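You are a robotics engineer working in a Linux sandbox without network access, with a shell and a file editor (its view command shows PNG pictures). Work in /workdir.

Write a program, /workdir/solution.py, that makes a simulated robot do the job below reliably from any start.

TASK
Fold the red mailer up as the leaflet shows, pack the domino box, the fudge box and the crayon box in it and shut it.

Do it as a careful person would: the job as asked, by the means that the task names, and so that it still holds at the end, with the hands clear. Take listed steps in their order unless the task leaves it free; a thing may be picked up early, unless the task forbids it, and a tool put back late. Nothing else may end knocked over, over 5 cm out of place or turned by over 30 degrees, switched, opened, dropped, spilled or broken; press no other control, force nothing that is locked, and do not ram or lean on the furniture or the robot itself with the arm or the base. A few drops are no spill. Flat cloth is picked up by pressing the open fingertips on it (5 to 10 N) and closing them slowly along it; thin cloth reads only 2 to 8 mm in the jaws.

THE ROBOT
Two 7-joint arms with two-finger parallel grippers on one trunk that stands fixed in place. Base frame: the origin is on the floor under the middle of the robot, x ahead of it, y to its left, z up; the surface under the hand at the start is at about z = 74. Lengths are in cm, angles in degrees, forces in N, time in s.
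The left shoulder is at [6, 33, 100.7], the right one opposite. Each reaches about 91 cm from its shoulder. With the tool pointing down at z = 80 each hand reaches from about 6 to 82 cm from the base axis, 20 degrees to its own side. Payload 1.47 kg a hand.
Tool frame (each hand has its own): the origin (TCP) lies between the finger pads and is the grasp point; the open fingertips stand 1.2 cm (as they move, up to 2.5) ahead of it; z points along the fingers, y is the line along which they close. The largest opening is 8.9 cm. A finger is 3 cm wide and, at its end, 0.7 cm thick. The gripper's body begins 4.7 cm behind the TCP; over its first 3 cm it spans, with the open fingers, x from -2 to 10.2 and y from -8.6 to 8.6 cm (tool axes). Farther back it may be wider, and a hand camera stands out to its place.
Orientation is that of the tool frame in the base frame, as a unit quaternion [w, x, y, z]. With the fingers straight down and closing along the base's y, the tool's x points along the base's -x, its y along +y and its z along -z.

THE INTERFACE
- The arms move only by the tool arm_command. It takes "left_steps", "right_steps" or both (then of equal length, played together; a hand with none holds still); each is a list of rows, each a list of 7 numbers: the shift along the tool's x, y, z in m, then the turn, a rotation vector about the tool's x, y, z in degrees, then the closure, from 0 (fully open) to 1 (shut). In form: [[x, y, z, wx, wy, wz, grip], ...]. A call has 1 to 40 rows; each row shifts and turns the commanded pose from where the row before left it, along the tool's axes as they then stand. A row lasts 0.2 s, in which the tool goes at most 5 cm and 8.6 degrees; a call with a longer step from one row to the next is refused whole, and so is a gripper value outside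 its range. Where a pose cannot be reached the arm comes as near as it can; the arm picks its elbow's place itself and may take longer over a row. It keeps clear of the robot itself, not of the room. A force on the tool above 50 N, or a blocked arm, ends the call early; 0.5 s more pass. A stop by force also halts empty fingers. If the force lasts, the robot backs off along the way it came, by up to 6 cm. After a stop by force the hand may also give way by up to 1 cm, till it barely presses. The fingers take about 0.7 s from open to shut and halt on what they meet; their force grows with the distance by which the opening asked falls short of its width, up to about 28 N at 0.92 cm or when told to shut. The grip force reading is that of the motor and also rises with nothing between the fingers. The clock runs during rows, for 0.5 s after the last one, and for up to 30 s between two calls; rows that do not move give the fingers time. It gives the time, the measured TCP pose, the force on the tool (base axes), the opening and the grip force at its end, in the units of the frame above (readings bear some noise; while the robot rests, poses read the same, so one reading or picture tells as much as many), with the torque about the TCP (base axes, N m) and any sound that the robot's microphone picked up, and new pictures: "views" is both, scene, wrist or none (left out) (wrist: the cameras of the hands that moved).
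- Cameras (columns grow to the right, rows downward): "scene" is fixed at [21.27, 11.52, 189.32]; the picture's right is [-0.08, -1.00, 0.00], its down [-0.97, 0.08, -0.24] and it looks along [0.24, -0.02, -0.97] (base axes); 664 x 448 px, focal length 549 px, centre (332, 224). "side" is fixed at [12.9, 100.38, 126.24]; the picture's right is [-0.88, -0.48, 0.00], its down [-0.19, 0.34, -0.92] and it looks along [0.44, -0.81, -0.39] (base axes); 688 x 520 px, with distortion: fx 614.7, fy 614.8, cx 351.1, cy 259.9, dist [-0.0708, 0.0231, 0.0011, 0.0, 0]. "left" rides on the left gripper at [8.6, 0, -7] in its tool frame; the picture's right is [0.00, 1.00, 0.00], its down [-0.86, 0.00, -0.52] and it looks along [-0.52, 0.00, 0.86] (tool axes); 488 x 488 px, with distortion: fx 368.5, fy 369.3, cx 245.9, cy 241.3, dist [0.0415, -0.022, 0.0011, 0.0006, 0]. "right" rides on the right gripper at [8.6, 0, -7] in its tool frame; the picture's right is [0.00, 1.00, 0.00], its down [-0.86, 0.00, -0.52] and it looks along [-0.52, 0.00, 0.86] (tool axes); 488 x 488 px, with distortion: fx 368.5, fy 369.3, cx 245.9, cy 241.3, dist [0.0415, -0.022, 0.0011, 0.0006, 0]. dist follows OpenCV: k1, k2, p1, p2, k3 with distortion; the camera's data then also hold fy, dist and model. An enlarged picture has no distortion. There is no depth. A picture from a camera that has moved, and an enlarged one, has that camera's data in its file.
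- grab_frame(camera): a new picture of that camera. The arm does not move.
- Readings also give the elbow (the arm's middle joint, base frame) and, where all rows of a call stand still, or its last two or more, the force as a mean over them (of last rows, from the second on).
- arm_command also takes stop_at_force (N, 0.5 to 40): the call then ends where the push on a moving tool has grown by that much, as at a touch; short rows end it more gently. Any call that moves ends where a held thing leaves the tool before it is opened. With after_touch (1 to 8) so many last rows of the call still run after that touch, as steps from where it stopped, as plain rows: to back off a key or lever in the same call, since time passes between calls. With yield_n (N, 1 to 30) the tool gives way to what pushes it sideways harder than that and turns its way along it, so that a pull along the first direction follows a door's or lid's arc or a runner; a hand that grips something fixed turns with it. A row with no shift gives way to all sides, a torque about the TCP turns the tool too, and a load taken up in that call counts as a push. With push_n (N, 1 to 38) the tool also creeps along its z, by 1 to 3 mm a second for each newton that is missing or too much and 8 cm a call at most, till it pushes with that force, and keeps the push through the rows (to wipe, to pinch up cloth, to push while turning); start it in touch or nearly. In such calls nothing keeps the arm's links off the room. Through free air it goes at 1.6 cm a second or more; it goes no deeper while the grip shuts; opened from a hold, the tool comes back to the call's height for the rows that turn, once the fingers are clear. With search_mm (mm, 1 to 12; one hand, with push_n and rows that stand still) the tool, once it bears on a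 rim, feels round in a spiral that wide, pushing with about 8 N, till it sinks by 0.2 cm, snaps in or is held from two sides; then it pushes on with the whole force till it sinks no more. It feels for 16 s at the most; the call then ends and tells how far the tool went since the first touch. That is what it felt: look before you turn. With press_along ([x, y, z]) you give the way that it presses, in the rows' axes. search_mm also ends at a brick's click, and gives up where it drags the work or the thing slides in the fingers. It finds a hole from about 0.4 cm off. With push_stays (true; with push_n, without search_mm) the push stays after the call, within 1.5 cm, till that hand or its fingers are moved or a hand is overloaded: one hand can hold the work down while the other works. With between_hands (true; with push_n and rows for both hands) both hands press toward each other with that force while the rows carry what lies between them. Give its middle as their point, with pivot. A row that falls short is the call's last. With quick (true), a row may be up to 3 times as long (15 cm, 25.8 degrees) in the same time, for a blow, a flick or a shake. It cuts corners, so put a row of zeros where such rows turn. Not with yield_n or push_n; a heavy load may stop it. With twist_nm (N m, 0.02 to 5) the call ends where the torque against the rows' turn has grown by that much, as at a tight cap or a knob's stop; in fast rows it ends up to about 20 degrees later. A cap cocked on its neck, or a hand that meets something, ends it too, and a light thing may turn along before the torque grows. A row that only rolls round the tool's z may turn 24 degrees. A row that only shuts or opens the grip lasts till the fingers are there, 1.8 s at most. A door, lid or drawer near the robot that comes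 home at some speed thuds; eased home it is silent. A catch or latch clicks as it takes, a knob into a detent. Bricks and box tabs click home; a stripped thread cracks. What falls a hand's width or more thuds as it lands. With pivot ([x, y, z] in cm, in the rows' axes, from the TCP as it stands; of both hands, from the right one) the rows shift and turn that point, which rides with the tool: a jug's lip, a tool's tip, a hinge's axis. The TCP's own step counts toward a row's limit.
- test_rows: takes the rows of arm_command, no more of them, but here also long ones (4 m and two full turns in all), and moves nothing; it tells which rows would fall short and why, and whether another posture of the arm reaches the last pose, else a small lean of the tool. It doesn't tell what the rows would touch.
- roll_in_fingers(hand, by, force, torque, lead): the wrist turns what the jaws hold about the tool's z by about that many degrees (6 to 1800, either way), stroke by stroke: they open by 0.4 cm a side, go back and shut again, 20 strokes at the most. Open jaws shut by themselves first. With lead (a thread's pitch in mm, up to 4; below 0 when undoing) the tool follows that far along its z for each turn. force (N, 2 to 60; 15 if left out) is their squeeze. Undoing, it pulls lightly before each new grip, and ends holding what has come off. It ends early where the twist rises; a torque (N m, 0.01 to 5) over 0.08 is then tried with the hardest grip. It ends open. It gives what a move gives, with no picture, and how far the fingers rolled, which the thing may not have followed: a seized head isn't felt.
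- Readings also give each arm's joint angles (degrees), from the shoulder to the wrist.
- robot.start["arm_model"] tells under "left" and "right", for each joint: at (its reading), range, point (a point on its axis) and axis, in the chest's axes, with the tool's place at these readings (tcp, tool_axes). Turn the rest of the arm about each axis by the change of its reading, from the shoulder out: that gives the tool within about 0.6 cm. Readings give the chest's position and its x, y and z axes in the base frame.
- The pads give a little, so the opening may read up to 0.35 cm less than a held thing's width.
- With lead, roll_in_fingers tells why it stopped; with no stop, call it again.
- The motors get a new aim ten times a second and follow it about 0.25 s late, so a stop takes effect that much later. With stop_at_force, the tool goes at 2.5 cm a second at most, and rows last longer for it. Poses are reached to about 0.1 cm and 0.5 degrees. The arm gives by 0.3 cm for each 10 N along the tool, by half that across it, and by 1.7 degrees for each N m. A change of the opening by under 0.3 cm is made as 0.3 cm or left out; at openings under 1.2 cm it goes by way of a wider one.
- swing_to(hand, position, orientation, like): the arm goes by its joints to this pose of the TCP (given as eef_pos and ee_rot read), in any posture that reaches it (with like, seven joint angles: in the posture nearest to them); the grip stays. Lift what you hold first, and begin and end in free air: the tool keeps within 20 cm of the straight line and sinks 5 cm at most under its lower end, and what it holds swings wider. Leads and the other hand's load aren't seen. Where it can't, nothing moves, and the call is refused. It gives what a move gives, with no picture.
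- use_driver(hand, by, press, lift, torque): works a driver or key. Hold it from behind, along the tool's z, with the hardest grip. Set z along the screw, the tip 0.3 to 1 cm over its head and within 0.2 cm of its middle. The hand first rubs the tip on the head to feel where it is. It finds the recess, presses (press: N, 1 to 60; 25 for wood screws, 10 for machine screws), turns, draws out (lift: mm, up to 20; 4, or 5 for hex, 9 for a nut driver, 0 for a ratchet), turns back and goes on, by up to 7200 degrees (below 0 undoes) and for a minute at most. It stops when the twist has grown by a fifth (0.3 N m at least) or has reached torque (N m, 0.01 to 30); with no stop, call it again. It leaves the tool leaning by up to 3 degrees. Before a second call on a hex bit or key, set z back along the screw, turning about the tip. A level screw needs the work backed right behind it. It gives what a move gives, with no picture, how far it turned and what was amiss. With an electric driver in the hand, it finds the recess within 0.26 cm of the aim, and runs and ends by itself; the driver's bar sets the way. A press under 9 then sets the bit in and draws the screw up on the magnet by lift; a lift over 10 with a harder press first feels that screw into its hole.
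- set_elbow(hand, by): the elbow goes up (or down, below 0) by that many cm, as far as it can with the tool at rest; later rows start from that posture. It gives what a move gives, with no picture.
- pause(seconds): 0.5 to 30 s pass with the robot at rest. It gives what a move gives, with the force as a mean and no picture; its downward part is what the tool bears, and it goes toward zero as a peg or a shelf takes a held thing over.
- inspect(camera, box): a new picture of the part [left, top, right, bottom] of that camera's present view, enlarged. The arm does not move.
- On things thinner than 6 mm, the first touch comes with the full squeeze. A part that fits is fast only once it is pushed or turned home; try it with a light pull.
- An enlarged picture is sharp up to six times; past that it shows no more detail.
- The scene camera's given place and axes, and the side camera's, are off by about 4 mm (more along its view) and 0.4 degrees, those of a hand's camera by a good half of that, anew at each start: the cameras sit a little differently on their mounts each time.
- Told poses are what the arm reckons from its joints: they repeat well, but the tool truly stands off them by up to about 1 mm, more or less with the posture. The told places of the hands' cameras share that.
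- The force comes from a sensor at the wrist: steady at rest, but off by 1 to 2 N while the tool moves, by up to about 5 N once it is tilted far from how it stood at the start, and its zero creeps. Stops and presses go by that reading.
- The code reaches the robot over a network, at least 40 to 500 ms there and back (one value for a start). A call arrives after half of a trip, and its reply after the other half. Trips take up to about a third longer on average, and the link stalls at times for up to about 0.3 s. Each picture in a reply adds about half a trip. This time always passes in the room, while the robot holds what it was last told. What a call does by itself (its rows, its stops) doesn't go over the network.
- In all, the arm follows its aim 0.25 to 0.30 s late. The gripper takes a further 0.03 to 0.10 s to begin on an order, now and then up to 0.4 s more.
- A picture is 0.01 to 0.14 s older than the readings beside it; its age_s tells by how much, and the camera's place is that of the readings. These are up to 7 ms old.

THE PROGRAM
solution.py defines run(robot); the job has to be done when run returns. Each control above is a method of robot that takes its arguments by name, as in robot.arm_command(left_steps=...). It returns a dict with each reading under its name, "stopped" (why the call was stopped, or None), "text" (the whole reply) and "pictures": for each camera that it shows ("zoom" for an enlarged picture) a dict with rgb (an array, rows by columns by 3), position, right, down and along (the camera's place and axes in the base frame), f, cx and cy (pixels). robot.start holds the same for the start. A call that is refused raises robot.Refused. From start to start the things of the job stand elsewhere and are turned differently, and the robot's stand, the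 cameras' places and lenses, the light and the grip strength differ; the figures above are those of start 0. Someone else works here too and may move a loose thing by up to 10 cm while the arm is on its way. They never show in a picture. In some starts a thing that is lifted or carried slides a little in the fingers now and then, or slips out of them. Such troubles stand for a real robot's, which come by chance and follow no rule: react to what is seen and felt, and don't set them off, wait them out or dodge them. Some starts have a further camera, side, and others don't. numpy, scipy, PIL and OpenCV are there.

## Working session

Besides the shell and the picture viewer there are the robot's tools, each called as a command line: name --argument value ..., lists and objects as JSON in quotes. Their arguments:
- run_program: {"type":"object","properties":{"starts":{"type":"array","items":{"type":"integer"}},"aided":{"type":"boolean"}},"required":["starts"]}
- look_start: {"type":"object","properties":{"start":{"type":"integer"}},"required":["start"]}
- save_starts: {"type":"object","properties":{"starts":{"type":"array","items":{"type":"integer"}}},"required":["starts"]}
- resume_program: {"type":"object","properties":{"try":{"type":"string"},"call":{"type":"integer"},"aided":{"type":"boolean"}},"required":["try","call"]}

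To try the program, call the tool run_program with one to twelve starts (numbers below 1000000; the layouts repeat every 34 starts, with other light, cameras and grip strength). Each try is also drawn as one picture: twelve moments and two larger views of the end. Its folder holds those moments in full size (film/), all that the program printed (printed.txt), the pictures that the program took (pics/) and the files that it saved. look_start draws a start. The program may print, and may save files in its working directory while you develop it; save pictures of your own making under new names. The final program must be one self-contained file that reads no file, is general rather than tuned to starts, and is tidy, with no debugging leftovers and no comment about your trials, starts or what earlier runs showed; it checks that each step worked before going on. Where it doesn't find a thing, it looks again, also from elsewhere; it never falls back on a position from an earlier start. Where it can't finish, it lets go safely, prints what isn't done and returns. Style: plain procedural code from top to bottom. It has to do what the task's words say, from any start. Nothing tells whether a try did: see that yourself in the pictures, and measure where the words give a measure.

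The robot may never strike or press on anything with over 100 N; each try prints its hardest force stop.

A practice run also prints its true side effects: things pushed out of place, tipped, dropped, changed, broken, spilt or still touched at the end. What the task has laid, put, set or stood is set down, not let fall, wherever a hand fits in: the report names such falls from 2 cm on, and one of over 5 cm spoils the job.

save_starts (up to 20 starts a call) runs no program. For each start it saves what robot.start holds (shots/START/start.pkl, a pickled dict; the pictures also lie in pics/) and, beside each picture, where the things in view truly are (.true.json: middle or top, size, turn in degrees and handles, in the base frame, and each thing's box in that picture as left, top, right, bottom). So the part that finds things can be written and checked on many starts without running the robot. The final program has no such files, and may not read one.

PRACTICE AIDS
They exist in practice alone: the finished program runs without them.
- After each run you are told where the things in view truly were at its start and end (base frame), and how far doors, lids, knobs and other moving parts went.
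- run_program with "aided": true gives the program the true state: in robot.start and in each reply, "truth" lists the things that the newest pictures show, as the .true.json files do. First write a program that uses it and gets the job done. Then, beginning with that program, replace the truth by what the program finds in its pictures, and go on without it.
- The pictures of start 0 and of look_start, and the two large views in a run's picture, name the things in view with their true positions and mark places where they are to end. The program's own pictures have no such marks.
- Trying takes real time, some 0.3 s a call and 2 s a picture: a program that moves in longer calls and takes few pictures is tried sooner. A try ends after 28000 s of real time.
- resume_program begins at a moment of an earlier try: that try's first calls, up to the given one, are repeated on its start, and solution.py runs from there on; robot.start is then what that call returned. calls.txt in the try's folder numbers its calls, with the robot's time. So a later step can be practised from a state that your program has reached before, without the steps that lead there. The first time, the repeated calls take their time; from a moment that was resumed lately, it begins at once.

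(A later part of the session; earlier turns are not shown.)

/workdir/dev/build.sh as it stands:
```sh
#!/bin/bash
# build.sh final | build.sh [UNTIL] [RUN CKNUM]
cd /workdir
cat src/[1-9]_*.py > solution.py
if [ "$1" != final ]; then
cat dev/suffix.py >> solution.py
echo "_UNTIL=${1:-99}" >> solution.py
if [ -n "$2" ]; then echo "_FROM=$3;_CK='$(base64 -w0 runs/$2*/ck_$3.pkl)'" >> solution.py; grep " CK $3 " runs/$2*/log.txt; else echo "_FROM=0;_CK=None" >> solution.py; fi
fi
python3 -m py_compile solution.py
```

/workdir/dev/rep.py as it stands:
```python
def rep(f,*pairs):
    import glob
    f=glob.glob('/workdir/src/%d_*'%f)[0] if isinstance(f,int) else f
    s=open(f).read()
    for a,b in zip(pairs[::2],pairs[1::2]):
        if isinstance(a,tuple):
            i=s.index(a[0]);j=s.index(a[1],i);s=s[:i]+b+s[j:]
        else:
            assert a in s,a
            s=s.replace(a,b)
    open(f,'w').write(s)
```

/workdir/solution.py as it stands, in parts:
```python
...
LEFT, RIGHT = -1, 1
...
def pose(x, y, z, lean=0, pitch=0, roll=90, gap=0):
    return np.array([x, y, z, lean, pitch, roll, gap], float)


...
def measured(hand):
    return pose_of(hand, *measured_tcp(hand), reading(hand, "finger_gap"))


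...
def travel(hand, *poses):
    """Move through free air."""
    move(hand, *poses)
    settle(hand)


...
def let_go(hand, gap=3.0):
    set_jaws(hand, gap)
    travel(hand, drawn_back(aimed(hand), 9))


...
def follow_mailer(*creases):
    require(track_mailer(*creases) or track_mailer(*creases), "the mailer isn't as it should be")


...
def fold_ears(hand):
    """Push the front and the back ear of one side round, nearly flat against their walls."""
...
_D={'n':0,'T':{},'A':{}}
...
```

run_program --starts '[1021,1024,1033,0,23]' --aided true

```text
start 1021: the program ran to its end; ended at 248 s after 115 calls; force stops 0; side effects: mailer left side is still touched; mailer left inner is still touched; picture: runs/079_start1021/film.png
truly, at the start (base frame, cm): red mailer middle [38.3, 5.7, 74.1], turned -86.0 degrees; domino box middle [58.8, -34.5, 74.8], turned 57.0 degrees; red mailer inside top [38.7, 5.7, 74.3], turned -86.0 degrees; fudge box middle [52.0, 35.5, 74.8], turned -50.0 degrees; crayon box middle [57.6, -18.3, 74.8], turned 158.0 degrees; red mailer right inner wall middle [39.7, -14.2, 74.1], turned to 0.0 degrees (shut 90.0, open 0.0); red mailer left back ear middle [46.2, 16.5, 74.1], turned to 0.0 degrees (shut 90.0, open 0.0); red mailer left lid wing middle [54.9, 16.7, 74.1], turned to 0.0 degrees (shut 90.0, open 0.0); red mailer right wall top middle [39.5, -10.3, 74.1], turned to 0.0 degrees (shut 90.0, open 0.0); red mailer left wall top middle [37.2, 21.6, 74.1], turned to 0.0 degrees (shut 90.0, open 0.0); red mailer left inner wall middle [36.9, 25.5, 74.1], turned to 0.0 degrees (shut 90.0, open 0.0); red mailer left outer wall middle [37.5, 17.6, 74.1], turned to -0.0 degrees (shut 90.0, open 0.0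); red mailer right outer wall middle [39.2, -6.3, 74.1], turned to -0.0 degrees (shut 90.0, open 0.0); red mailer right back ear middle [47.7, -4.0, 74.1], turned to 0.0 degrees (shut 90.0, open 0.0); red mailer back wall middle [47.1, 6.3, 74.1], turned to -0.0 degrees (shut 90.0, open 0.0); red mailer lid middle [55.7, 6.9, 74.1], turned to -0.0 degrees (shut 90.0, open 0.0)
truly, at the end (base frame, cm): red mailer middle [47.2, -0.4, 74.1], turned -89.0 degrees; domino box middle [52.6, -38.2, 74.8], turned 17.0 degrees; red mailer inside top [47.6, -0.4, 74.3], turned -89.0 degrees; fudge box middle [50.5, 40.0, 74.8], turned 0.0 degrees; crayon box middle [38.5, -39.8, 74.8], turned -90.0 degrees; red mailer left wall top middle [47.0, 15.6, 74.1], turned to 0.2 degrees (shut 90.0, open 0.0); red mailer left inner wall middle [47.0, 19.5, 74.2], turned to -0.0 degrees (shut 90.0, open 0.0); red mailer left outer wall middle [47.1, 11.6, 74.1], turned to -0.0 degrees (shut 90.0, open 0.0); red mailer left front ear middle [40.5, 9.8, 77.4], turned to -0.5 degrees (shut 90.0, open 0.0); red mailer left back ear middle [53.7, 9.9, 77.3], turned to -1.4 degrees (shut 90.0, open 0.0); red mailer left lid wing middle [57.2, 9.6, 85.3], turned to 0.1 degrees (shut 90.0, open 0.0); red mailer right lid wing middle [57.4, -10.2, 85.3], turned to 1.2 degrees (shut 90.0, open 0.0); red mailer front wall middle [40.6, -0.5, 77.5], turned to 66.8 degrees (shut 90.0, open 0.0); red mailer back wall middle [53.9, -0.3, 77.5], turned to 65.5 degrees (shut 90.0, open 0.0); red mailer right inner wall middle [47.4, -20.3, 74.2], turned to 0.0 degrees (shut 90.0, open 0.0); red mailer right wall top middle [47.4, -16.4, 74.2], turned to 0.1 degrees (shut 90.0, open 0.0)
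truly, parts that move: red mailer right inner wall turns from 90 (shut) to 0 (open) degrees: 0 at the start, 0 to 0 on the way, 0 at the end; red mailer left back ear turns from 90 (shut) to 0 (open) degrees: 0 at the start, -1.4 to 0.3 on the way, -1.4 at the end; red mailer left lid wing turns from 90 (shut) to 0 (open) degrees: 0 at the start, 0 to 0.1 on the way, 0.1 at the end; red mailer right wall top turns from 90 (shut) to 0 (open) degrees: 0 at the start, 0 to 0.1 on the way, 0.1 at the end; red mailer left wall top turns from 90 (shut) to 0 (open) degrees: 0 at the start, 0 to 1.9 on the way, 0.2 at the end; red mailer left inner wall turns from 90 (shut) to 0 (open) degrees: 0 at the start, 0 to 0 on the way, -0 at the end; red mailer left outer wall turns from 90 (shut) to 0 (open) degrees: -0 at the start, -0 to 2.5 on the way, -0 at the end; red mailer right outer wall turns from 90 (shut) to 0 (open) degrees: -0 at the start, -0 to 0.3 on the way, -0 at the end

start 1024: the program ran to its end; ended at 295 s after 136 calls; force stops 0; side effects: mailer left side is still touched; mailer left inner is still touched; picture: runs/079_start1024/film.png
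truly, at the start (base frame, cm): red mailer middle [46.8, -0.9, 74.1], turned 145.0 degrees; domino box middle [62.7, -40.2, 74.8], turned -40.0 degrees; red mailer inside top [46.5, -1.3, 74.3], turned 145.0 degrees; fudge box middle [42.9, 31.0, 74.8], turned 90.0 degrees; crayon box middle [40.5, -35.3, 74.8], turned 121.0 degrees; red mailer left lid wing middle [44.9, -20.8, 74.1], turned to 0.0 degrees (shut 90.0, open 0.0); red mailer left back ear middle [50.2, -13.9, 74.1], turned to 0.0 degrees (shut 90.0, open 0.0); red mailer tuck flap middle [32.0, -22.0, 74.1], turned to -0.0 degrees (shut 90.0, open 0.0); red mailer right outer wall middle [36.9, 5.9, 74.1], turned to -0.0 degrees (shut 90.0, open 0.0); red mailer right wall top middle [33.6, 8.2, 74.1], turned to -0.0 degrees (shut 90.0, open 0.0); red mailer right front ear middle [43.3, 12.0, 74.1], turned to -0.0 degrees (shut 90.0, open 0.0); red mailer right inner wall middle [30.5, 10.4, 74.1], turned to -0.0 degrees (shut 90.0, open 0.0); red mailer lid middle [36.8, -15.2, 74.1], turned to -0.0 degrees (shut 90.0, open 0.0); red mailer right back ear middle [33.4, -2.1, 74.1], turned to 0.0 degrees (shut 90.0, open 0.0); red mailer left inner wall middle [63.0, -12.3, 74.1], turned to 0.0 degrees (shut 90.0, open 0.0); red mailer front wall middle [51.8, 6.2, 74.1], turned to 0.0 degrees (shut 90.0, open 0.0)
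truly, at the end (base frame, cm): red mailer middle [47.4, -2.2, 74.2], turned -89.0 degrees; domino box middle [62.7, -40.2, 74.8], turned -40.0 degrees; red mailer inside top [47.8, -2.2, 74.3], turned -89.0 degrees; fudge box middle [50.0, 40.3, 74.8], turned 90.0 degrees; crayon box middle [49.5, -40.4, 74.8], turned -90.0 degrees; red mailer left wall top middle [47.2, 13.7, 74.1], turned to 0.1 degrees (shut 90.0, open 0.0); red mailer left inner wall middle [47.2, 17.6, 74.1], turned to -0.1 degrees (shut 90.0, open 0.0); red mailer left outer wall middle [47.3, 9.8, 74.1], turned to -0.0 degrees (shut 90.0, open 0.0); red mailer left front ear middle [40.7, 8.0, 77.4], turned to -0.4 degrees (shut 90.0, open 0.0); red mailer left back ear middle [53.9, 8.1, 77.3], turned to -1.3 degrees (shut 90.0, open 0.0); red mailer left lid wing middle [57.3, 7.7, 85.3], turned to 0.1 degrees (shut 90.0, open 0.0); red mailer right lid wing middle [57.5, -12.0, 85.3], turned to 0.6 degrees (shut 90.0, open 0.0); red mailer front wall middle [40.8, -2.3, 77.5], turned to 66.9 degrees (shut 90.0, open 0.0); red mailer back wall middle [54.0, -2.2, 77.5], turned to 65.7 degrees (shut 90.0, open 0.0); red mailer right inner wall middle [47.6, -22.1, 74.2], turned to 0.0 degrees (shut 90.0, open 0.0); red mailer right wall top middle [47.5, -18.2, 74.2], turned to 0.0 degrees (shut 90.0, open 0.0)
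truly, parts that move: red mailer left lid wing turns from 90 (shut) to 0 (open) degrees: 0 at the start, 0 to 0.1 on the way, 0.1 at the end; red mailer left back ear turns from 90 (shut) to 0 (open) degrees: 0 at the start, -1.3 to 0.7 on the way, -1.3 at the end; red mailer tuck flap turns from 90 (shut) to 0 (open) degrees: -0 at the start, -0 to 2.1 on the way, 1.5 at the end; red mailer right outer wall turns from 90 (shut) to 0 (open) degrees: -0 at the start, -0 to 0.2 on the way, -0 at the end; red mailer right wall top turns from 90 (shut) to 0 (open) degrees: -0 at the start, -0 to -0 on the way, 0 at the end; red mailer right front ear turns from 90 (shut) to 0 (open) degrees: -0 at the start, -0.5 to -0 on the way, -0.5 at the end; red mailer right inner wall turns from 90 (shut) to 0 (open) degrees: -0 at the start, -0 to -0 on the way, 0 at the end; red mailer lid turns from 90 (shut) to 0 (open) degrees: -0 at the start, -0.5 to 10.6 on the way, 1.2 at the end

start 1033: the program ran to its end; ended at 204 s after 85 calls; force stops 0; side effects: mailer left side is still touched; mailer left roll is still touched; picture: runs/079_start1033/film.png
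truly, at the start (base frame, cm): red mailer middle [56.1, 0.2, 74.1], turned -109.0 degrees; domino box middle [55.6, -29.8, 74.8], turned -137.0 degrees; red mailer inside top [56.5, 0.0, 74.3], turned -109.0 degrees; fudge box middle [79.4, 24.9, 74.8], turned 32.0 degrees; crayon box middle [80.9, -35.3, 74.8], turned 108.0 degrees; red mailer right inner wall middle [49.5, -18.6, 74.1], turned to 0.0 degrees (shut 90.0, open 0.0); red mailer front wall middle [47.8, 3.1, 74.1], turned to -0.0 degrees (shut 90.0, open 0.0); red mailer left front ear middle [51.3, 12.7, 74.1], turned to -0.0 degrees (shut 90.0, open 0.0); red mailer right wall top middle [50.8, -14.9, 74.1], turned to 0.0 degrees (shut 90.0, open 0.0); red mailer right back ear middle [60.9, -12.4, 74.1], turned to 0.0 degrees (shut 90.0, open 0.0); red mailer right outer wall middle [52.1, -11.2, 74.1], turned to -0.0 degrees (shut 90.0, open 0.0); red mailer left outer wall middle [60.0, 11.5, 74.1], turned to -0.0 degrees (shut 90.0, open 0.0); red mailer right front ear middle [44.5, -6.7, 74.1], turned to -0.0 degrees (shut 90.0, open 0.0); red mailer right lid wing middle [69.2, -14.9, 74.1], turned to 0.0 degrees (shut 90.0, open 0.0); red mailer left wall top middle [61.4, 15.3, 74.1], turned to 0.0 degrees (shut 90.0, open 0.0); red mailer left inner wall middle [62.6, 18.9, 74.1], turned to 0.0 degrees (shut 90.0, open 0.0)
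truly, at the end (base frame, cm): red mailer middle [52.3, 0.0, 74.2], turned -89.0 degrees; domino box middle [51.9, -39.8, 74.8], turned -90.0 degrees; red mailer inside top [52.7, 0.0, 74.3], turned -89.0 degrees; fudge box middle [79.4, 24.9, 74.8], turned 32.0 degrees; crayon box middle [80.9, -35.3, 74.8], turned 108.0 degrees; red mailer left wall top middle [52.0, 16.0, 74.1], turned to 0.2 degrees (shut 90.0, open 0.0); red mailer left inner wall middle [52.0, 19.8, 74.2], turned to -0.0 degrees (shut 90.0, open 0.0); red mailer left outer wall middle [52.1, 12.0, 74.1], turned to -0.0 degrees (shut 90.0, open 0.0); red mailer left back ear middle [58.7, 10.3, 77.3], turned to -1.2 degrees (shut 90.0, open 0.0); red mailer left front ear middle [45.6, 10.2, 77.4], turned to -0.7 degrees (shut 90.0, open 0.0); red mailer left lid wing middle [62.1, 10.0, 85.3], turned to 0.1 degrees (shut 90.0, open 0.0); red mailer right lid wing middle [62.4, -9.8, 85.3], turned to 0.0 degrees (shut 90.0, open 0.0); red mailer back wall middle [58.9, 0.1, 77.5], turned to 65.9 degrees (shut 90.0, open 0.0); red mailer front wall middle [45.7, -0.1, 77.5], turned to 67.1 degrees (shut 90.0, open 0.0); red mailer right inner wall middle [52.5, -19.9, 74.2], turned to -0.0 degrees (shut 90.0, open 0.0); red mailer right wall top middle [52.5, -16.0, 74.2], turned to -0.0 degrees (shut 90.0, open 0.0)
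truly, parts that move: red mailer right inner wall turns from 90 (shut) to 0 (open) degrees: 0 at the start, 0 to 0 on the way, -0 at the end; red mailer front wall turns from 90 (shut) to 0 (open) degrees: -0 at the start, -0 to 84.7 on the way, 67.1 at the end; red mailer left front ear turns from 90 (shut) to 0 (open) degrees: -0 at the start, -0.7 to -0 on the way, -0.7 at the end; red mailer right wall top turns from 90 (shut) to 0 (open) degrees: 0 at the start, 0 to 0.1 on the way, -0 at the end; red mailer right back ear turns from 90 (shut) to 0 (open) degrees: 0 at the start, 0 to 0.1 on the way, 0 at the end; red mailer right outer wall turns from 90 (shut) to 0 (open) degrees: -0 at the start, -0 to 0.2 on the way, -0 at the end; red mailer left outer wall turns from 90 (shut) to 0 (open) degrees: -0 at the start, -0.1 to 2.5 on the way, -0 at the end; red mailer right front ear turns from 90 (shut) to 0 (open) degrees: -0 at the start, -0.7 to -0 on the way, -0.7 at the end

start 0: the program ran to its end; ended at 298 s after 123 calls; force stops 0; side effects: mailer left side is still touched; mailer left roll is still touched; picture: runs/079_start0/film.png
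truly, at the start (base frame, cm): red mailer middle [47.1, 9.5, 74.1], turned 149.0 degrees; domino box middle [39.5, -31.2, 74.8], turned 0.0 degrees; red mailer inside top [46.9, 9.2, 74.3], turned 149.0 degrees; fudge box middle [61.9, 34.7, 74.8], turned 137.0 degrees; crayon box middle [60.4, -17.2, 74.8], turned -141.0 degrees; red mailer right front ear middle [42.9, 22.3, 74.1], turned to -0.0 degrees (shut 90.0, open 0.0); red mailer left lid wing middle [46.5, -10.4, 74.1], turned to 0.0 degrees (shut 90.0, open 0.0); red mailer right outer wall middle [36.9, 15.8, 74.1], turned to -0.0 degrees (shut 90.0, open 0.0); red mailer right wall top middle [33.5, 17.9, 74.1], turned to 0.0 degrees (shut 90.0, open 0.0); red mailer front wall middle [51.7, 17.0, 74.1], turned to 0.0 degrees (shut 90.0, open 0.0); red mailer right inner wall middle [30.1, 19.9, 74.1], turned to 0.0 degrees (shut 90.0, open 0.0); red mailer left back ear middle [51.3, -3.2, 74.1], turned to 0.0 degrees (shut 90.0, open 0.0); red mailer right back ear middle [33.8, 7.5, 74.1], turned to 0.0 degrees (shut 90.0, open 0.0); red mailer back wall middle [42.5, 2.0, 74.1], turned to -0.0 degrees (shut 90.0, open 0.0); red mailer tuck flap middle [33.7, -12.4, 74.1], turned to -0.0 degrees (shut 90.0, open 0.0); red mailer lid middle [38.0, -5.4, 74.1], turned to -0.0 degrees (shut 90.0, open 0.0)
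truly, at the end (base frame, cm): red mailer middle [47.3, -0.3, 74.1], turned -90.0 degrees; domino box middle [50.0, -40.3, 74.8], turned 90.0 degrees; red mailer inside top [47.7, -0.3, 74.3], turned -90.0 degrees; fudge box middle [61.9, 34.7, 74.8], turned 137.0 degrees; crayon box middle [40.1, -40.3, 74.8], turned -90.0 degrees; red mailer left wall top middle [47.3, 15.6, 74.1], turned to 0.4 degrees (shut 90.0, open 0.0); red mailer left inner wall middle [47.3, 19.5, 74.2], turned to -0.0 degrees (shut 90.0, open 0.0); red mailer left outer wall middle [47.3, 11.7, 74.1], turned to -0.0 degrees (shut 90.0, open 0.0); red mailer left front ear middle [40.8, 9.9, 77.4], turned to -0.4 degrees (shut 90.0, open 0.0); red mailer left back ear middle [54.0, 9.9, 77.3], turned to -1.3 degrees (shut 90.0, open 0.0); red mailer left lid wing middle [57.4, 9.5, 85.3], turned to 0.1 degrees (shut 90.0, open 0.0); red mailer right lid wing middle [57.4, -10.2, 85.3], turned to 0.0 degrees (shut 90.0, open 0.0); red mailer front wall middle [40.7, -0.3, 77.5], turned to 66.9 degrees (shut 90.0, open 0.0); red mailer back wall middle [54.0, -0.3, 77.5], turned to 65.4 degrees (shut 90.0, open 0.0); red mailer right inner wall middle [47.3, -20.2, 74.2], turned to 0.0 degrees (shut 90.0, open 0.0); red mailer right wall top middle [47.3, -16.3, 74.2], turned to 0.0 degrees (shut 90.0, open 0.0)
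truly, parts that move: red mailer right front ear turns from 90 (shut) to 0 (open) degrees: -0 at the start, -0.4 to -0 on the way, -0.4 at the end; red mailer left lid wing turns from 90 (shut) to 0 (open) degrees: 0 at the start, 0 to 0.1 on the way, 0.1 at the end; red mailer right outer wall turns from 90 (shut) to 0 (open) degrees: -0 at the start, -0 to 0.2 on the way, -0 at the end; red mailer right wall top turns from 90 (shut) to 0 (open) degrees: 0 at the start, 0 to 0 on the way, 0 at the end; red mailer front wall turns from 90 (shut) to 0 (open) degrees: 0 at the start, 0 to 84.5 on the way, 66.9 at the end; red mailer right inner wall turns from 90 (shut) to 0 (open) degrees: 0 at the start, 0 to 0 on the way, 0 at the end; red mailer left back ear turns from 90 (shut) to 0 (open) degrees: 0 at the start, -1.3 to 0 on the way, -1.3 at the end; red mailer right back ear turns from 90 (shut) to 0 (open) degrees: 0 at the start, 0 to 0.1 on the way, 0.1 at the end

start 23: the program ran to its end; ended at 219 s after 98 calls; force stops 0; side effects: mailer left side is still touched; mailer left inner is still touched; picture: runs/079_start23/film.png
truly, at the start (base frame, cm): red mailer middle [39.7, 28.9, 74.1], turned -95.0 degrees; domino box middle [46.4, -7.3, 74.8], turned -95.0 degrees; red mailer inside top [40.1, 28.9, 74.3], turned -95.0 degrees; fudge box middle [62.4, 52.5, 74.8], turned -55.0 degrees; crayon box middle [53.7, 4.3, 74.8], turned -4.0 degrees; red mailer left wall top middle [41.0, 44.9, 74.1], turned to 0.0 degrees (shut 90.0, open 0.0); red mailer left inner wall middle [41.3, 48.8, 74.1], turned to 0.0 degrees (shut 90.0, open 0.0); red mailer left outer wall middle [40.7, 40.9, 74.1], turned to -0.0 degrees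 (shut 90.0, open 0.0); red mailer right inner wall middle [38.2, 9.1, 74.1], turned to 0.0 degrees (shut 90.0, open 0.0); red mailer left front ear middle [31.9, 39.9, 74.1], turned to -0.0 degrees (shut 90.0, open 0.0); red mailer right wall top middle [38.5, 13.0, 74.1], turned to 0.0 degrees (shut 90.0, open 0.0); red mailer left back ear middle [49.2, 38.5, 74.1], turned to 0.0 degrees (shut 90.0, open 0.0); red mailer right back ear middle [47.5, 18.0, 74.1], turned to 0.0 degrees (shut 90.0, open 0.0); red mailer right outer wall middle [38.8, 17.0, 74.1], turned to -0.0 degrees (shut 90.0, open 0.0); red mailer front wall middle [31.0, 29.6, 74.1], turned to -0.0 degrees (shut 90.0, open 0.0); red mailer right lid wing middle [56.2, 17.7, 74.1], turned to 0.0 degrees (shut 90.0, open 0.0)
truly, at the end (base frame, cm): red mailer middle [47.4, -0.2, 74.1], turned -90.0 degrees; domino box middle [50.0, -36.0, 74.8], turned 180.0 degrees; red mailer inside top [47.8, -0.2, 74.3], turned -90.0 degrees; fudge box middle [62.4, 52.5, 74.8], turned -55.0 degrees; crayon box middle [47.4, 58.1, 74.8], turned 0.0 degrees; red mailer left wall top middle [47.3, 15.8, 74.1], turned to 0.2 degrees (shut 90.0, open 0.0); red mailer left inner wall middle [47.3, 19.7, 74.2], turned to -0.0 degrees (shut 90.0, open 0.0); red mailer left outer wall middle [47.3, 11.8, 74.1], turned to -0.0 degrees (shut 90.0, open 0.0); red mailer left front ear middle [40.8, 10.0, 77.4], turned to -0.4 degrees (shut 90.0, open 0.0); red mailer left back ear middle [54.0, 10.1, 77.3], turned to -1.3 degrees (shut 90.0, open 0.0); red mailer left lid wing middle [57.5, 9.7, 85.3], turned to 0.1 degrees (shut 90.0, open 0.0); red mailer right lid wing middle [57.7, -10.0, 85.3], turned to 0.5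 degrees (shut 90.0, open 0.0); red mailer front wall middle [40.8, -0.3, 77.5], turned to 66.7 degrees (shut 90.0, open 0.0); red mailer back wall middle [54.1, -0.2, 77.5], turned to 65.1 degrees (shut 90.0, open 0.0); red mailer right inner wall middle [47.5, -20.1, 74.2], turned to 0.0 degrees (shut 90.0, open 0.0); red mailer right wall top middle [47.5, -16.2, 74.2], turned to 0.0 degrees (shut 90.0, open 0.0)
truly, parts that move: red mailer left wall top turns from 90 (shut) to 0 (open) degrees: 0 at the start, 0 to 1.8 on the way, 0.2 at the end; red mailer left inner wall turns from 90 (shut) to 0 (open) degrees: 0 at the start, 0 to 0 on the way, -0 at the end; red mailer left outer wall turns from 90 (shut) to 0 (open) degrees: -0 at the start, -0 to 2.5 on the way, -0 at the end; red mailer right inner wall turns from 90 (shut) to 0 (open) degrees: 0 at the start, 0 to 0 on the way, 0 at the end; red mailer left front ear turns from 90 (shut) to 0 (open) degrees: -0 at the start, -0.5 to -0 on the way, -0.4 at the end; red mailer right wall top turns from 90 (shut) to 0 (open) degrees: 0 at the start, 0 to 0 on the way, 0 at the end; red mailer left back ear turns from 90 (shut) to 0 (open) degrees: 0 at the start, -1.3 to 0.3 on the way, -1.3 at the end; red mailer right back ear turns from 90 (shut) to 0 (open) degrees: 0 at the start, 0 to 0.1 on the way, 0.1 at the end
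```

```bash
cd /workdir; for s in 1021 1024; do echo == $s; grep -E "raise_elbow|lay_blank_re:9[0-9]+ |raise_front|raise_back|REFUSED" runs/079_start$s/log.txt | grep -E "\|r|raise_elbow" | sed -E 's/attempt:[0-9]+>//; s/ +/ /g' | cut -c1-175; done; grep -c REFUSED runs/079*/log.txt;  grep -E "set_down|pick_up" runs/079_start1021/log.txt | sed -E 's/ J\[[^]]*\]//; s/ +/ /g' | cut -c1-200 | head -24
```

```text
== 1021
64 slide_blank:901>raise_elbow:336 SW |l[11.6 8.1 16. ] g4.9 F[0 0 0] J[ -2 -8 20 133 9 53 17] 
67 slide_blank:901>raise_elbow:336 SW |r[11.6 -8.2 15.9] g5.0 F[0 0 0] J[ 16 -22 27 145 18 53 27] 
81 lay_blank_re:943 |r[ 3.6 -10.8 11.9] g5.9 F[0 0 0] J[ 37 -17 23 149 9 47 -37] M[0.1 0.4] 1 t0 
82 lay_blank_re:944>raise_elbow:336 SW |r[ 3.5 -10.8 12. ] g5.9 F[0 0 0] J[ 55 -16 5 149 2 47 -31] M[0.1 0.4] 1 t0 
83 lay_blank_re:945 |r[ 3.5 -10.8 6.6] g5.9 F[0 0 0] J[ 38 -11 40 158 -57 36 37] M[0.1 0.4] 1 t0 
87 raise_front:968 |r[3.5, -9.18, 0.42] g5.9 F[0 0 0] J[ 33 8 39 154 -84 40 57] 
88 raise_front:969 |r[ 3.5 -5.7 6.7] g5.9 F[ 1 -3 0] J[ 31 -8 31 156 -55 26 20] M[0.1 0.4] 1 t0 F56
89 raise_front:970 |r[ 3.4 -5.9 2.1] g0.3 F[0 3 4] J[ 30 2 32 153 -75 29 39] M[0.1 0.3] 1 t0 F59
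90 raise_front:971>pinch:366 |r[ 3.4 -5.9 2.1] g0.3 F[0 3 4] J[ 30 2 33 153 -74 29 39] M[0.1 0.3] 1 t0 
91 raise_front:971>pinch:367 |r[ 3.4 -6. 2.1] g0.3 F[-2 3 -1] J[ 30 2 33 153 -74 29 38] M[0.1 0.2] 1 t0 
93 raise_front:973 |l[ 3. -1.3 2.8] g0.0 F[0 0 0] J[ 6 23 17 127 59 41 -25] |r[ 3.5 -6.2 2.2] g0.3 F[ 0 -2 4] J[ 21 12 23 142 -82 25 28] M[ 0.2 -0. ] 1 t0 
98 raise_back:990 |r[ 3.5 -4.1 7.3] g0.3 F[-1 2 -1] J[ 7 8 34 134 -19 34 -35] M[0.2 0.8] 0 t28 F53 B28
100 raise_back:992 |r[ 3.4 -6.1 2.1] g0.3 F[ 1 -1 7] J[ 22 12 21 142 -84 24 30] M[0.2 0.1] -0 t0 F59 B22
101 raise_back:993 |r[ 3.4 -5.2 2.4] g0.3 F[ 1 -1 9] J[ 6 17 34 134 -26 30 -30] M[0.2 0.1] -0 t0 F84
105 raise_back:1000 |r[ 3.3 -5.4 2.4] g0.3 F[-1 0 7] J[ 9 15 31 137 -33 26 -22] F80
106 raise_back:1001>let_go:378 |r[ 3.3 -5.4 2.4] g2.5 F[0 0 0] J[ 10 15 30 137 -34 26 -22] F68
107 raise_back:1001>let_go:379 |r[ 3.5 -7. 10.9] g2.5 F[0 0 0] J[ 5 -2 38 138 -10 37 -40] M[0.1 0.2] 0 t0 
108 raise_back:1002 |r[16. 26.3 9.7] g0.0 F[0 0 0] J[ -9 51 11 75 55 64 -38] M[0.1 0.2] -0 t0 
109 raise_back:1003 |r[ 3.7 25.4 1.7] g0.0 F[2 2 0] J[ 0 60 15 74 59 49 -40] M[0.1 0.3] 1 t2 B19 lO2
111 raise_back:1004 |r[ 3.5 -9.8 13.5] g0.0 F[-1 1 1] J[ 1 -9 20 152 84 53 -45] M[0.1 0.3] 1 t0 F67 L11 T2 lO-0
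112 raise_back:1005 |r[ 3.5 20.9 12.8] g0.0 F[0 0 0] J[ 0 43 14 84 56 59 -24] M[0.1 0.3] 1 t0 B66 L1
113 raise_back:1006 |r[20.1 -0.2 18. ] g6.0 F[0 0 0] J[ -21 -3 15 133 51 67 -125] M[0.1 0.3] 1 t0 
114 raise_back:1006 SW |r[20. -0. 18.] g6.0 F[0 0 0] J[ -21 -3 15 133 51 67 -124] M[0.1 0.3] 1 t0 
== 1024
61 slide_blank:901>raise_elbow:336 SW |l[11.5 8.1 16. ] g4.9 F[0 1 0] J[ 3 -12 26 138 8 49 79] M[0.1 0.2] -0 t0 
64 slide_blank:901>raise_elbow:336 SW |r[11.5 -8.2 16. ] g5.0 F[0 0 0] J[ 18 9 2 113 4 61 -37] M[0.1 0.2] -0 t0 
84 slide_blank:901>raise_elbow:336 SW |l[11.6 -8.1 16. ] g4.9 F[1 0 0] J[ 4 34 30 81 -14 73 -51] M[-0.2 -0. ] -0 t0 
87 slide_blank:901>raise_elbow:336 SW |r[11.5 8.1 16. ] g5.0 F[0 0 1] J[ -7 -24 41 144 17 52 108] M[-0.2 -0. ] -0 t0 
102 lay_blank_re:943 |r[ 3.6 -10.9 11.8] g5.9 F[0 0 0] J[-51 35 109 142 -40 58 -4] M[0.2 0.2] -0 t0 
103 lay_blank_re:944>raise_elbow:336 SW |r[ 3.5 -10.8 12. ] g5.9 F[0 0 0] J[ 55 -11 0 144 0 47 -35] M[0.2 0.2] -0 t0 
104 lay_blank_re:945 |r[ 3.6 -10.8 6.7] g5.9 F[0 0 0] J[ 43 -7 26 156 -66 34 37] M[0.2 0.2] -0 t0 
108 raise_front:968 |r[ 3.5 -9.1 0.5] g5.9 F[0 0 0] J[ 40 9 24 151 -87 36 55] M[-0.1 0.2] 0 t0 
109 raise_front:969 |r[ 3.5 -5.7 6.7] g6.0 F[ 1 -3 -1] J[ 36 -4 20 152 -61 27 21] M[0. 0.5] 1 t0 F56
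110 raise_front:970 |r[ 3.4 -5.9 2.2] g0.3 F[-1 2 3] J[ 36 5 20 150 -76 28 36] M[0. 0.4] 1 t0 F59
111 raise_front:971>pinch:366 |r[ 3.4 -5.9 2.2] g0.3 F[-1 2 3] J[ 36 5 20 150 -76 28 36] M[0. 0.4] 0 t0 
112 raise_front:971>pinch:367 |r[ 3.4 -6. 2.2] g0.3 F[-2 3 -1] J[ 36 5 20 150 -76 28 36] M[0. 0.4] 0 t0 
114 raise_front:973 |l[ 3.3 -1.2 2.7] g0.0 F[0 1 0] J[ 13 23 13 126 63 40 -25] |r[ 3.5 -6.2 2.2] g0.3 F[ 0 -2 3] J[ 28 10 13 144 -84 22 30] 
119 raise_back:990 |r[ 3.5 -4. 7.3] g0.3 F[ 1 -1 2] J[ 17 6 21 137 -14 32 -41] M[0.2 0.9] 0 t28 F53 B27
121 raise_back:992 |r[ 3.5 -6.1 2.2] g0.3 F[ 2 -2 7] J[ 29 10 11 144 -86 21 30] M[0.2 0.3] -0 t0 F59 B22
122 raise_back:993 |r[ 3.4 -5.2 2.5] g0.3 F[ 0 -1 10] J[ 14 13 24 136 -18 28 -38] M[0.1 0.2] -0 t0 F85
126 raise_back:1000 |r[ 3.3 -5.4 2.5] g0.3 F[ 0 -1 10] J[ 17 12 21 140 -26 23 -30] M[0.1 0.2] -0 t0 F80
127 raise_back:1001>let_go:378 |r[ 3.3 -5.4 2.4] g2.5 F[0 0 0] J[ 18 12 20 140 -27 23 -29] M[0.1 0.2] -0 t0 F69
128 raise_back:1001>let_go:379 |r[ 3.5 -7.1 10.8] g2.5 F[0 1 0] J[ 16 -4 25 140 -8 36 -43] M[0.1 0.2] -0 t0 F67
129 raise_back:1001>let_go:379 SW |r[ 3.5 -7.1 10.9] g2.5 F[0 0 0] J[ 16 -4 25 140 -8 36 -43] M[0.1 0.2] -0 t0 
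130 raise_back:1002 |r[16. 26.4 9.7] g0.0 F[ 2 0 -1] J[ -5 52 1 72 61 70 -40] M[0.1 0.2] -1 t0 
131 raise_back:1003 |r[ 3.7 25.4 1.6] g0.0 F[ 4 1 -1] J[ 5 59 4 73 67 56 -43] M[0.1 0.2] 0 t2 B19 lO2
133 raise_back:1004 |r[ 3.5 -9.9 13.5] g0.0 F[2 0 0] J[ 9 -9 8 152 80 54 -45] M[0.1 0.3] 0 t0 L11 T2 lO-0
134 raise_back:1005 |r[ 3.6 21. 12.8] g0.0 F[ 2 0 -1] J[ 6 42 2 83 62 65 -27] M[0.1 0.3] 0 t0 B66 L1
135 raise_back:1006 |r[20. -0. 18.] g6.0 F[ 1 0 -1] J[ -10 -2 2 132 49 68 -125] M[0.1 0.3] 0 t0 
runs/079_start0/log.txt:0
runs/079_start1021/log.txt:0
runs/079_start1024/log.txt:0
runs/079_start1033/log.txt:0
runs/079_start23/log.txt:0
15 put_aside:822>pick_up:767 |l[-0.1 -0. 11.3] g8.5 F[0 0 0] 
17 put_aside:822>pick_up:773 |l[-0. 0. 6.4] g8.5 F[0 0 0] 
18 put_aside:822>pick_up:774 |l[-0.1 0. 1.4] g8.5 F[0 0 0] 
19 put_aside:822>pick_up:775 |l[0.0, 0.03, 0.39] g4.4 F[0 0 0] 
20 put_aside:824>set_down:788 |l[-0. -0. 2.9] g4.4 F[0 0 0] 
21 put_aside:824>set_down:790 |l[0. 0. 2.9] g4.4 F[ 0 0 -1] 
22 put_aside:824>set_down:792 |l[-0.02, 0.0, 0.39] g4.4 F[0 0 1] 
23 set_down:793>let_go:378 |l[-0. 0. 0.8] g6.4 F[0 0 0] 
24 set_down:793>let_go:379 |l[ 0. -0. 9.7] g6.4 F[0 0 0] 
25 set_down:794>park:350 |l[-0.1 -0. 18. ] g6.4 F[0 0 0] 
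26 set_down:794>park:352 SW |l[26.1 18. 26. ] g6.4 F[0 0 0] 
31 put_aside:822>pick_up:767 |r[-0. -0. 11.3] g8.6 F[0 0 0] 
33 put_aside:822>pick_up:773 |r[-0. -0. 6.3] g8.6 F[0 0 0] 
34 put_aside:822>pick_up:774 |r[-0.1 -0. 1.2] g8.6 F[0 0 0] 
35 put_aside:822>pick_up:775 |r[-0.06, -0.01, 0.36] g5.2 F[0 0 0] 
36 put_aside:824>set_down:788 |r[ 0. -0.1 2.9] g5.2 F[ 0 0 -1] 
38 put_aside:824>set_down:790 |r[ 0. -0. 2.7] g4.0 F[0 0 0] 
39 set_down:793>let_go:378 |r[ 0. -0. 3.3] g7.2 F[0 0 0] 
40 set_down:793>let_go:379 |r[-0. 0. 12.3] g7.2 F[0 0 0] 
41 set_down:794>park:350 |r[ 0. -0. 17.9] g7.2 F[0 0 0] 
42 set_down:794>park:352 SW |r[26. 18. 25.9] g7.2 F[0 0 0] 
47 put_aside:822>pick_up:767 |r[-0.1 0. 11.4] g8.4 F[0 0 0] 
49 put_aside:822>pick_up:773 |r[-0.1 0.1 6.3] g8.4 F[0 0 0] 
50 put_aside:822>pick_up:774 |r[-0.1 -0. 1.4] g8.4 F[0 0 0] 
```

```bash
cd /workdir && dev/build.sh 3 079_start1021 2 && cat >> solution.py <<'E'
_mv=move
def move(hand,*poses,**k):
    if hand==RIGHT and poses[0][3]>25:
        for i in range(0,len(poses),1 if len(poses)<5 else 4):
            r=_mv(hand,*poses[i:i+(1 if len(poses)<5 else 4)],**k)
            T=_D['T'];print(measured(hand)[:3],*[T.get('red mailer '+n,{}).get('now') for n in('back wall','right lid wing')],end=' | ')
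        return r
    return _mv(hand,*poses,**k)
E
```

```text
94 CK 2 t 178.1
```

resume_program --try "079_start1021" --call 94 --aided true

```text
start 1021: the program ran to its end; ended at 264 s after 42 calls; force stops 0; side effects: mailer left side is still touched; mailer left inner is still touched; picture: runs/080_start1021/film.png
truly, at the start (base frame, cm): red mailer middle [38.3, 5.7, 74.1], turned -86.0 degrees; domino box middle [58.8, -34.5, 74.8], turned 57.0 degrees; red mailer inside top [38.7, 5.7, 74.3], turned -86.0 degrees; fudge box middle [52.0, 35.5, 74.8], turned -50.0 degrees; crayon box middle [57.6, -18.3, 74.8], turned 158.0 degrees; red mailer right inner wall middle [39.7, -14.2, 74.1], turned to 0.0 degrees (shut 90.0, open 0.0); red mailer left back ear middle [46.2, 16.5, 74.1], turned to 0.0 degrees (shut 90.0, open 0.0); red mailer left lid wing middle [54.9, 16.7, 74.1], turned to 0.0 degrees (shut 90.0, open 0.0); red mailer right wall top middle [39.5, -10.3, 74.1], turned to 0.0 degrees (shut 90.0, open 0.0); red mailer left wall top middle [37.2, 21.6, 74.1], turned to 0.0 degrees (shut 90.0, open 0.0); red mailer left inner wall middle [36.9, 25.5, 74.1], turned to 0.0 degrees (shut 90.0, open 0.0); red mailer left outer wall middle [37.5, 17.6, 74.1], turned to -0.0 degrees (shut 90.0, open 0.0); red mailer right outer wall middle [39.2, -6.3, 74.1], turned to -0.0 degrees (shut 90.0, open 0.0); red mailer right back ear middle [47.7, -4.0, 74.1], turned to 0.0 degrees (shut 90.0, open 0.0); red mailer back wall middle [47.1, 6.3, 74.1], turned to -0.0 degrees (shut 90.0, open 0.0); red mailer lid middle [55.7, 6.9, 74.1], turned to -0.0 degrees (shut 90.0, open 0.0)
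truly, at the end (base frame, cm): red mailer middle [47.2, -0.4, 74.1], turned -89.0 degrees; domino box middle [52.6, -38.2, 74.8], turned 17.0 degrees; red mailer inside top [47.6, -0.4, 74.3], turned -89.0 degrees; fudge box middle [50.5, 40.0, 74.8], turned 0.0 degrees; crayon box middle [38.5, -39.8, 74.8], turned -90.0 degrees; red mailer left wall top middle [47.0, 15.6, 74.1], turned to 0.2 degrees (shut 90.0, open 0.0); red mailer left inner wall middle [47.0, 19.5, 74.2], turned to 0.0 degrees (shut 90.0, open 0.0); red mailer left outer wall middle [47.1, 11.6, 74.1], turned to -0.0 degrees (shut 90.0, open 0.0); red mailer left back ear middle [53.5, 9.9, 77.4], turned to -1.4 degrees (shut 90.0, open 0.0); red mailer left front ear middle [40.5, 9.8, 77.4], turned to -0.4 degrees (shut 90.0, open 0.0); red mailer left lid wing middle [56.3, 9.6, 85.6], turned to 0.1 degrees (shut 90.0, open 0.0); red mailer right lid wing middle [56.5, -10.2, 85.7], turned to 1.2 degrees (shut 90.0, open 0.0); red mailer back wall middle [53.6, -0.3, 77.6], turned to 69.9 degrees (shut 90.0, open 0.0); red mailer front wall middle [40.6, -0.5, 77.5], turned to 66.8 degrees (shut 90.0, open 0.0); red mailer right inner wall middle [47.4, -20.3, 74.2], turned to 0.1 degrees (shut 90.0, open 0.0); red mailer right wall top middle [47.4, -16.4, 74.2], turned to 0.1 degrees (shut 90.0, open 0.0)
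truly, parts that move: red mailer right inner wall turns from 90 (shut) to 0 (open) degrees: 0 at the start, 0 to 0.1 on the way, 0.1 at the end; red mailer left back ear turns from 90 (shut) to 0 (open) degrees: 0 at the start, -1.4 to 0.7 on the way, -1.4 at the end; red mailer left lid wing turns from 90 (shut) to 0 (open) degrees: 0 at the start, 0 to 0.1 on the way, 0.1 at the end; red mailer right wall top turns from 90 (shut) to 0 (open) degrees: 0 at the start, 0 to 0.1 on the way, 0.1 at the end; red mailer left wall top turns from 90 (shut) to 0 (open) degrees: 0 at the start, 0 to 2.7 on the way, 0.2 at the end; red mailer left inner wall turns from 90 (shut) to 0 (open) degrees: 0 at the start, 0 to 0 on the way, 0 at the end; red mailer left outer wall turns from 90 (shut) to 0 (open) degrees: -0 at the start, -0 to 2.5 on the way, -0 at the end; red mailer right outer wall turns from 90 (shut) to 0 (open) degrees: -0 at the start, -0 to 0.3 on the way, -0 at the end
[16.  -0.1 16. ] None None | [15.9 26.3  9.7] 20.5 0.2 | [ 9.9 25.2  1.6] None 0.2 | [ 3.6 25.4  1.7] 18.9 0.2 | [ 3.5 24.9  4.4] 23.8 1.3 | [ 3.5 24.2  7.1] 28.1 1.3 | [ 3.5 23.   9.6] 34.8 1.3 | [ 3.5 21.3 12.1] 41.4 1.3 | [ 3.5 19.3 14.4] 48.1 1.3 | [ 3.5 17.  16.4] 55.4 1.3 | [ 3.5 14.3 18. ] 63.3 1.2 | [ 3.5 11.4 19.2] 72.4 1.2 | [ 3.5  8.3 19.9] 81.8 1.2 | [ 3.5  5.4 20.1] 91.1 1.2 | [ 3.5  2.6 20. ] 99.3 1.2 | [ 3.5 -0.2 19.4] 107.2 1.2 | [ 3.5 -2.9 18.5] 115.0 1.2 | [ 3.5 -5.4 17.2] None 1.2 | [ 3.5 -7.8 15.5] None 1.2 | [ 3.5 -9.8 13.5] None 1.2 | [ 3.5 -6.  16.8] None 1.2 | [ 3.5 -0.8 19.3] 110.0 1.2 | [ 3.5  4.6 20.2] 95.1 1.2 | [ 3.5 10.7 19.4] 79.4 1.2 | [ 3.5 16.3 16.8] 70.0 1.2 | [ 3.5 20.9 12.7] 70.0 1.2 | [18.  20.9 12.8] 70.0 1.2 | [20.1 -0.  18. ] 70.0 1.2 |
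```

```bash
cd /workdir && python3 - <<'E'
import sys;sys.path.insert(0,'/workdir/dev')
from rep import rep
rep(6,'''    let_go(RIGHT)
    travel(RIGHT, pose(22, -2, 17, lean=45))
    follow_mailer()
    fold_ears(RIGHT)
''','''    let_go(RIGHT)
    out_of_view = pose(22, -2, 17, lean=45)
    travel(RIGHT, out_of_view)
    follow_mailer()
    fold_ears(RIGHT)
    travel(RIGHT, out_of_view)
    follow_mailer()
''')
E
dev/build.sh final; python3 - <<'E'
import ast,re
s=open('/workdir/solution.py').read();t=ast.parse(s)
names=[n.name for n in ast.walk(t) if isinstance(n,ast.FunctionDef)]+[x.id for n in ast.walk(t) if isinstance(n,ast.Assign) for tt in n.targets for x in ast.walk(tt) if isinstance(x,ast.Name)]
print([n for n in set(names) if len(re.findall(r'\b%s\b'%n,s))<2], max(map(len,s.split('\n'))), s.count('\n'))
E
cp solution.py bak/solution081.py; cp -r src bak/src081
```

```text
['run'] 100 1402
```

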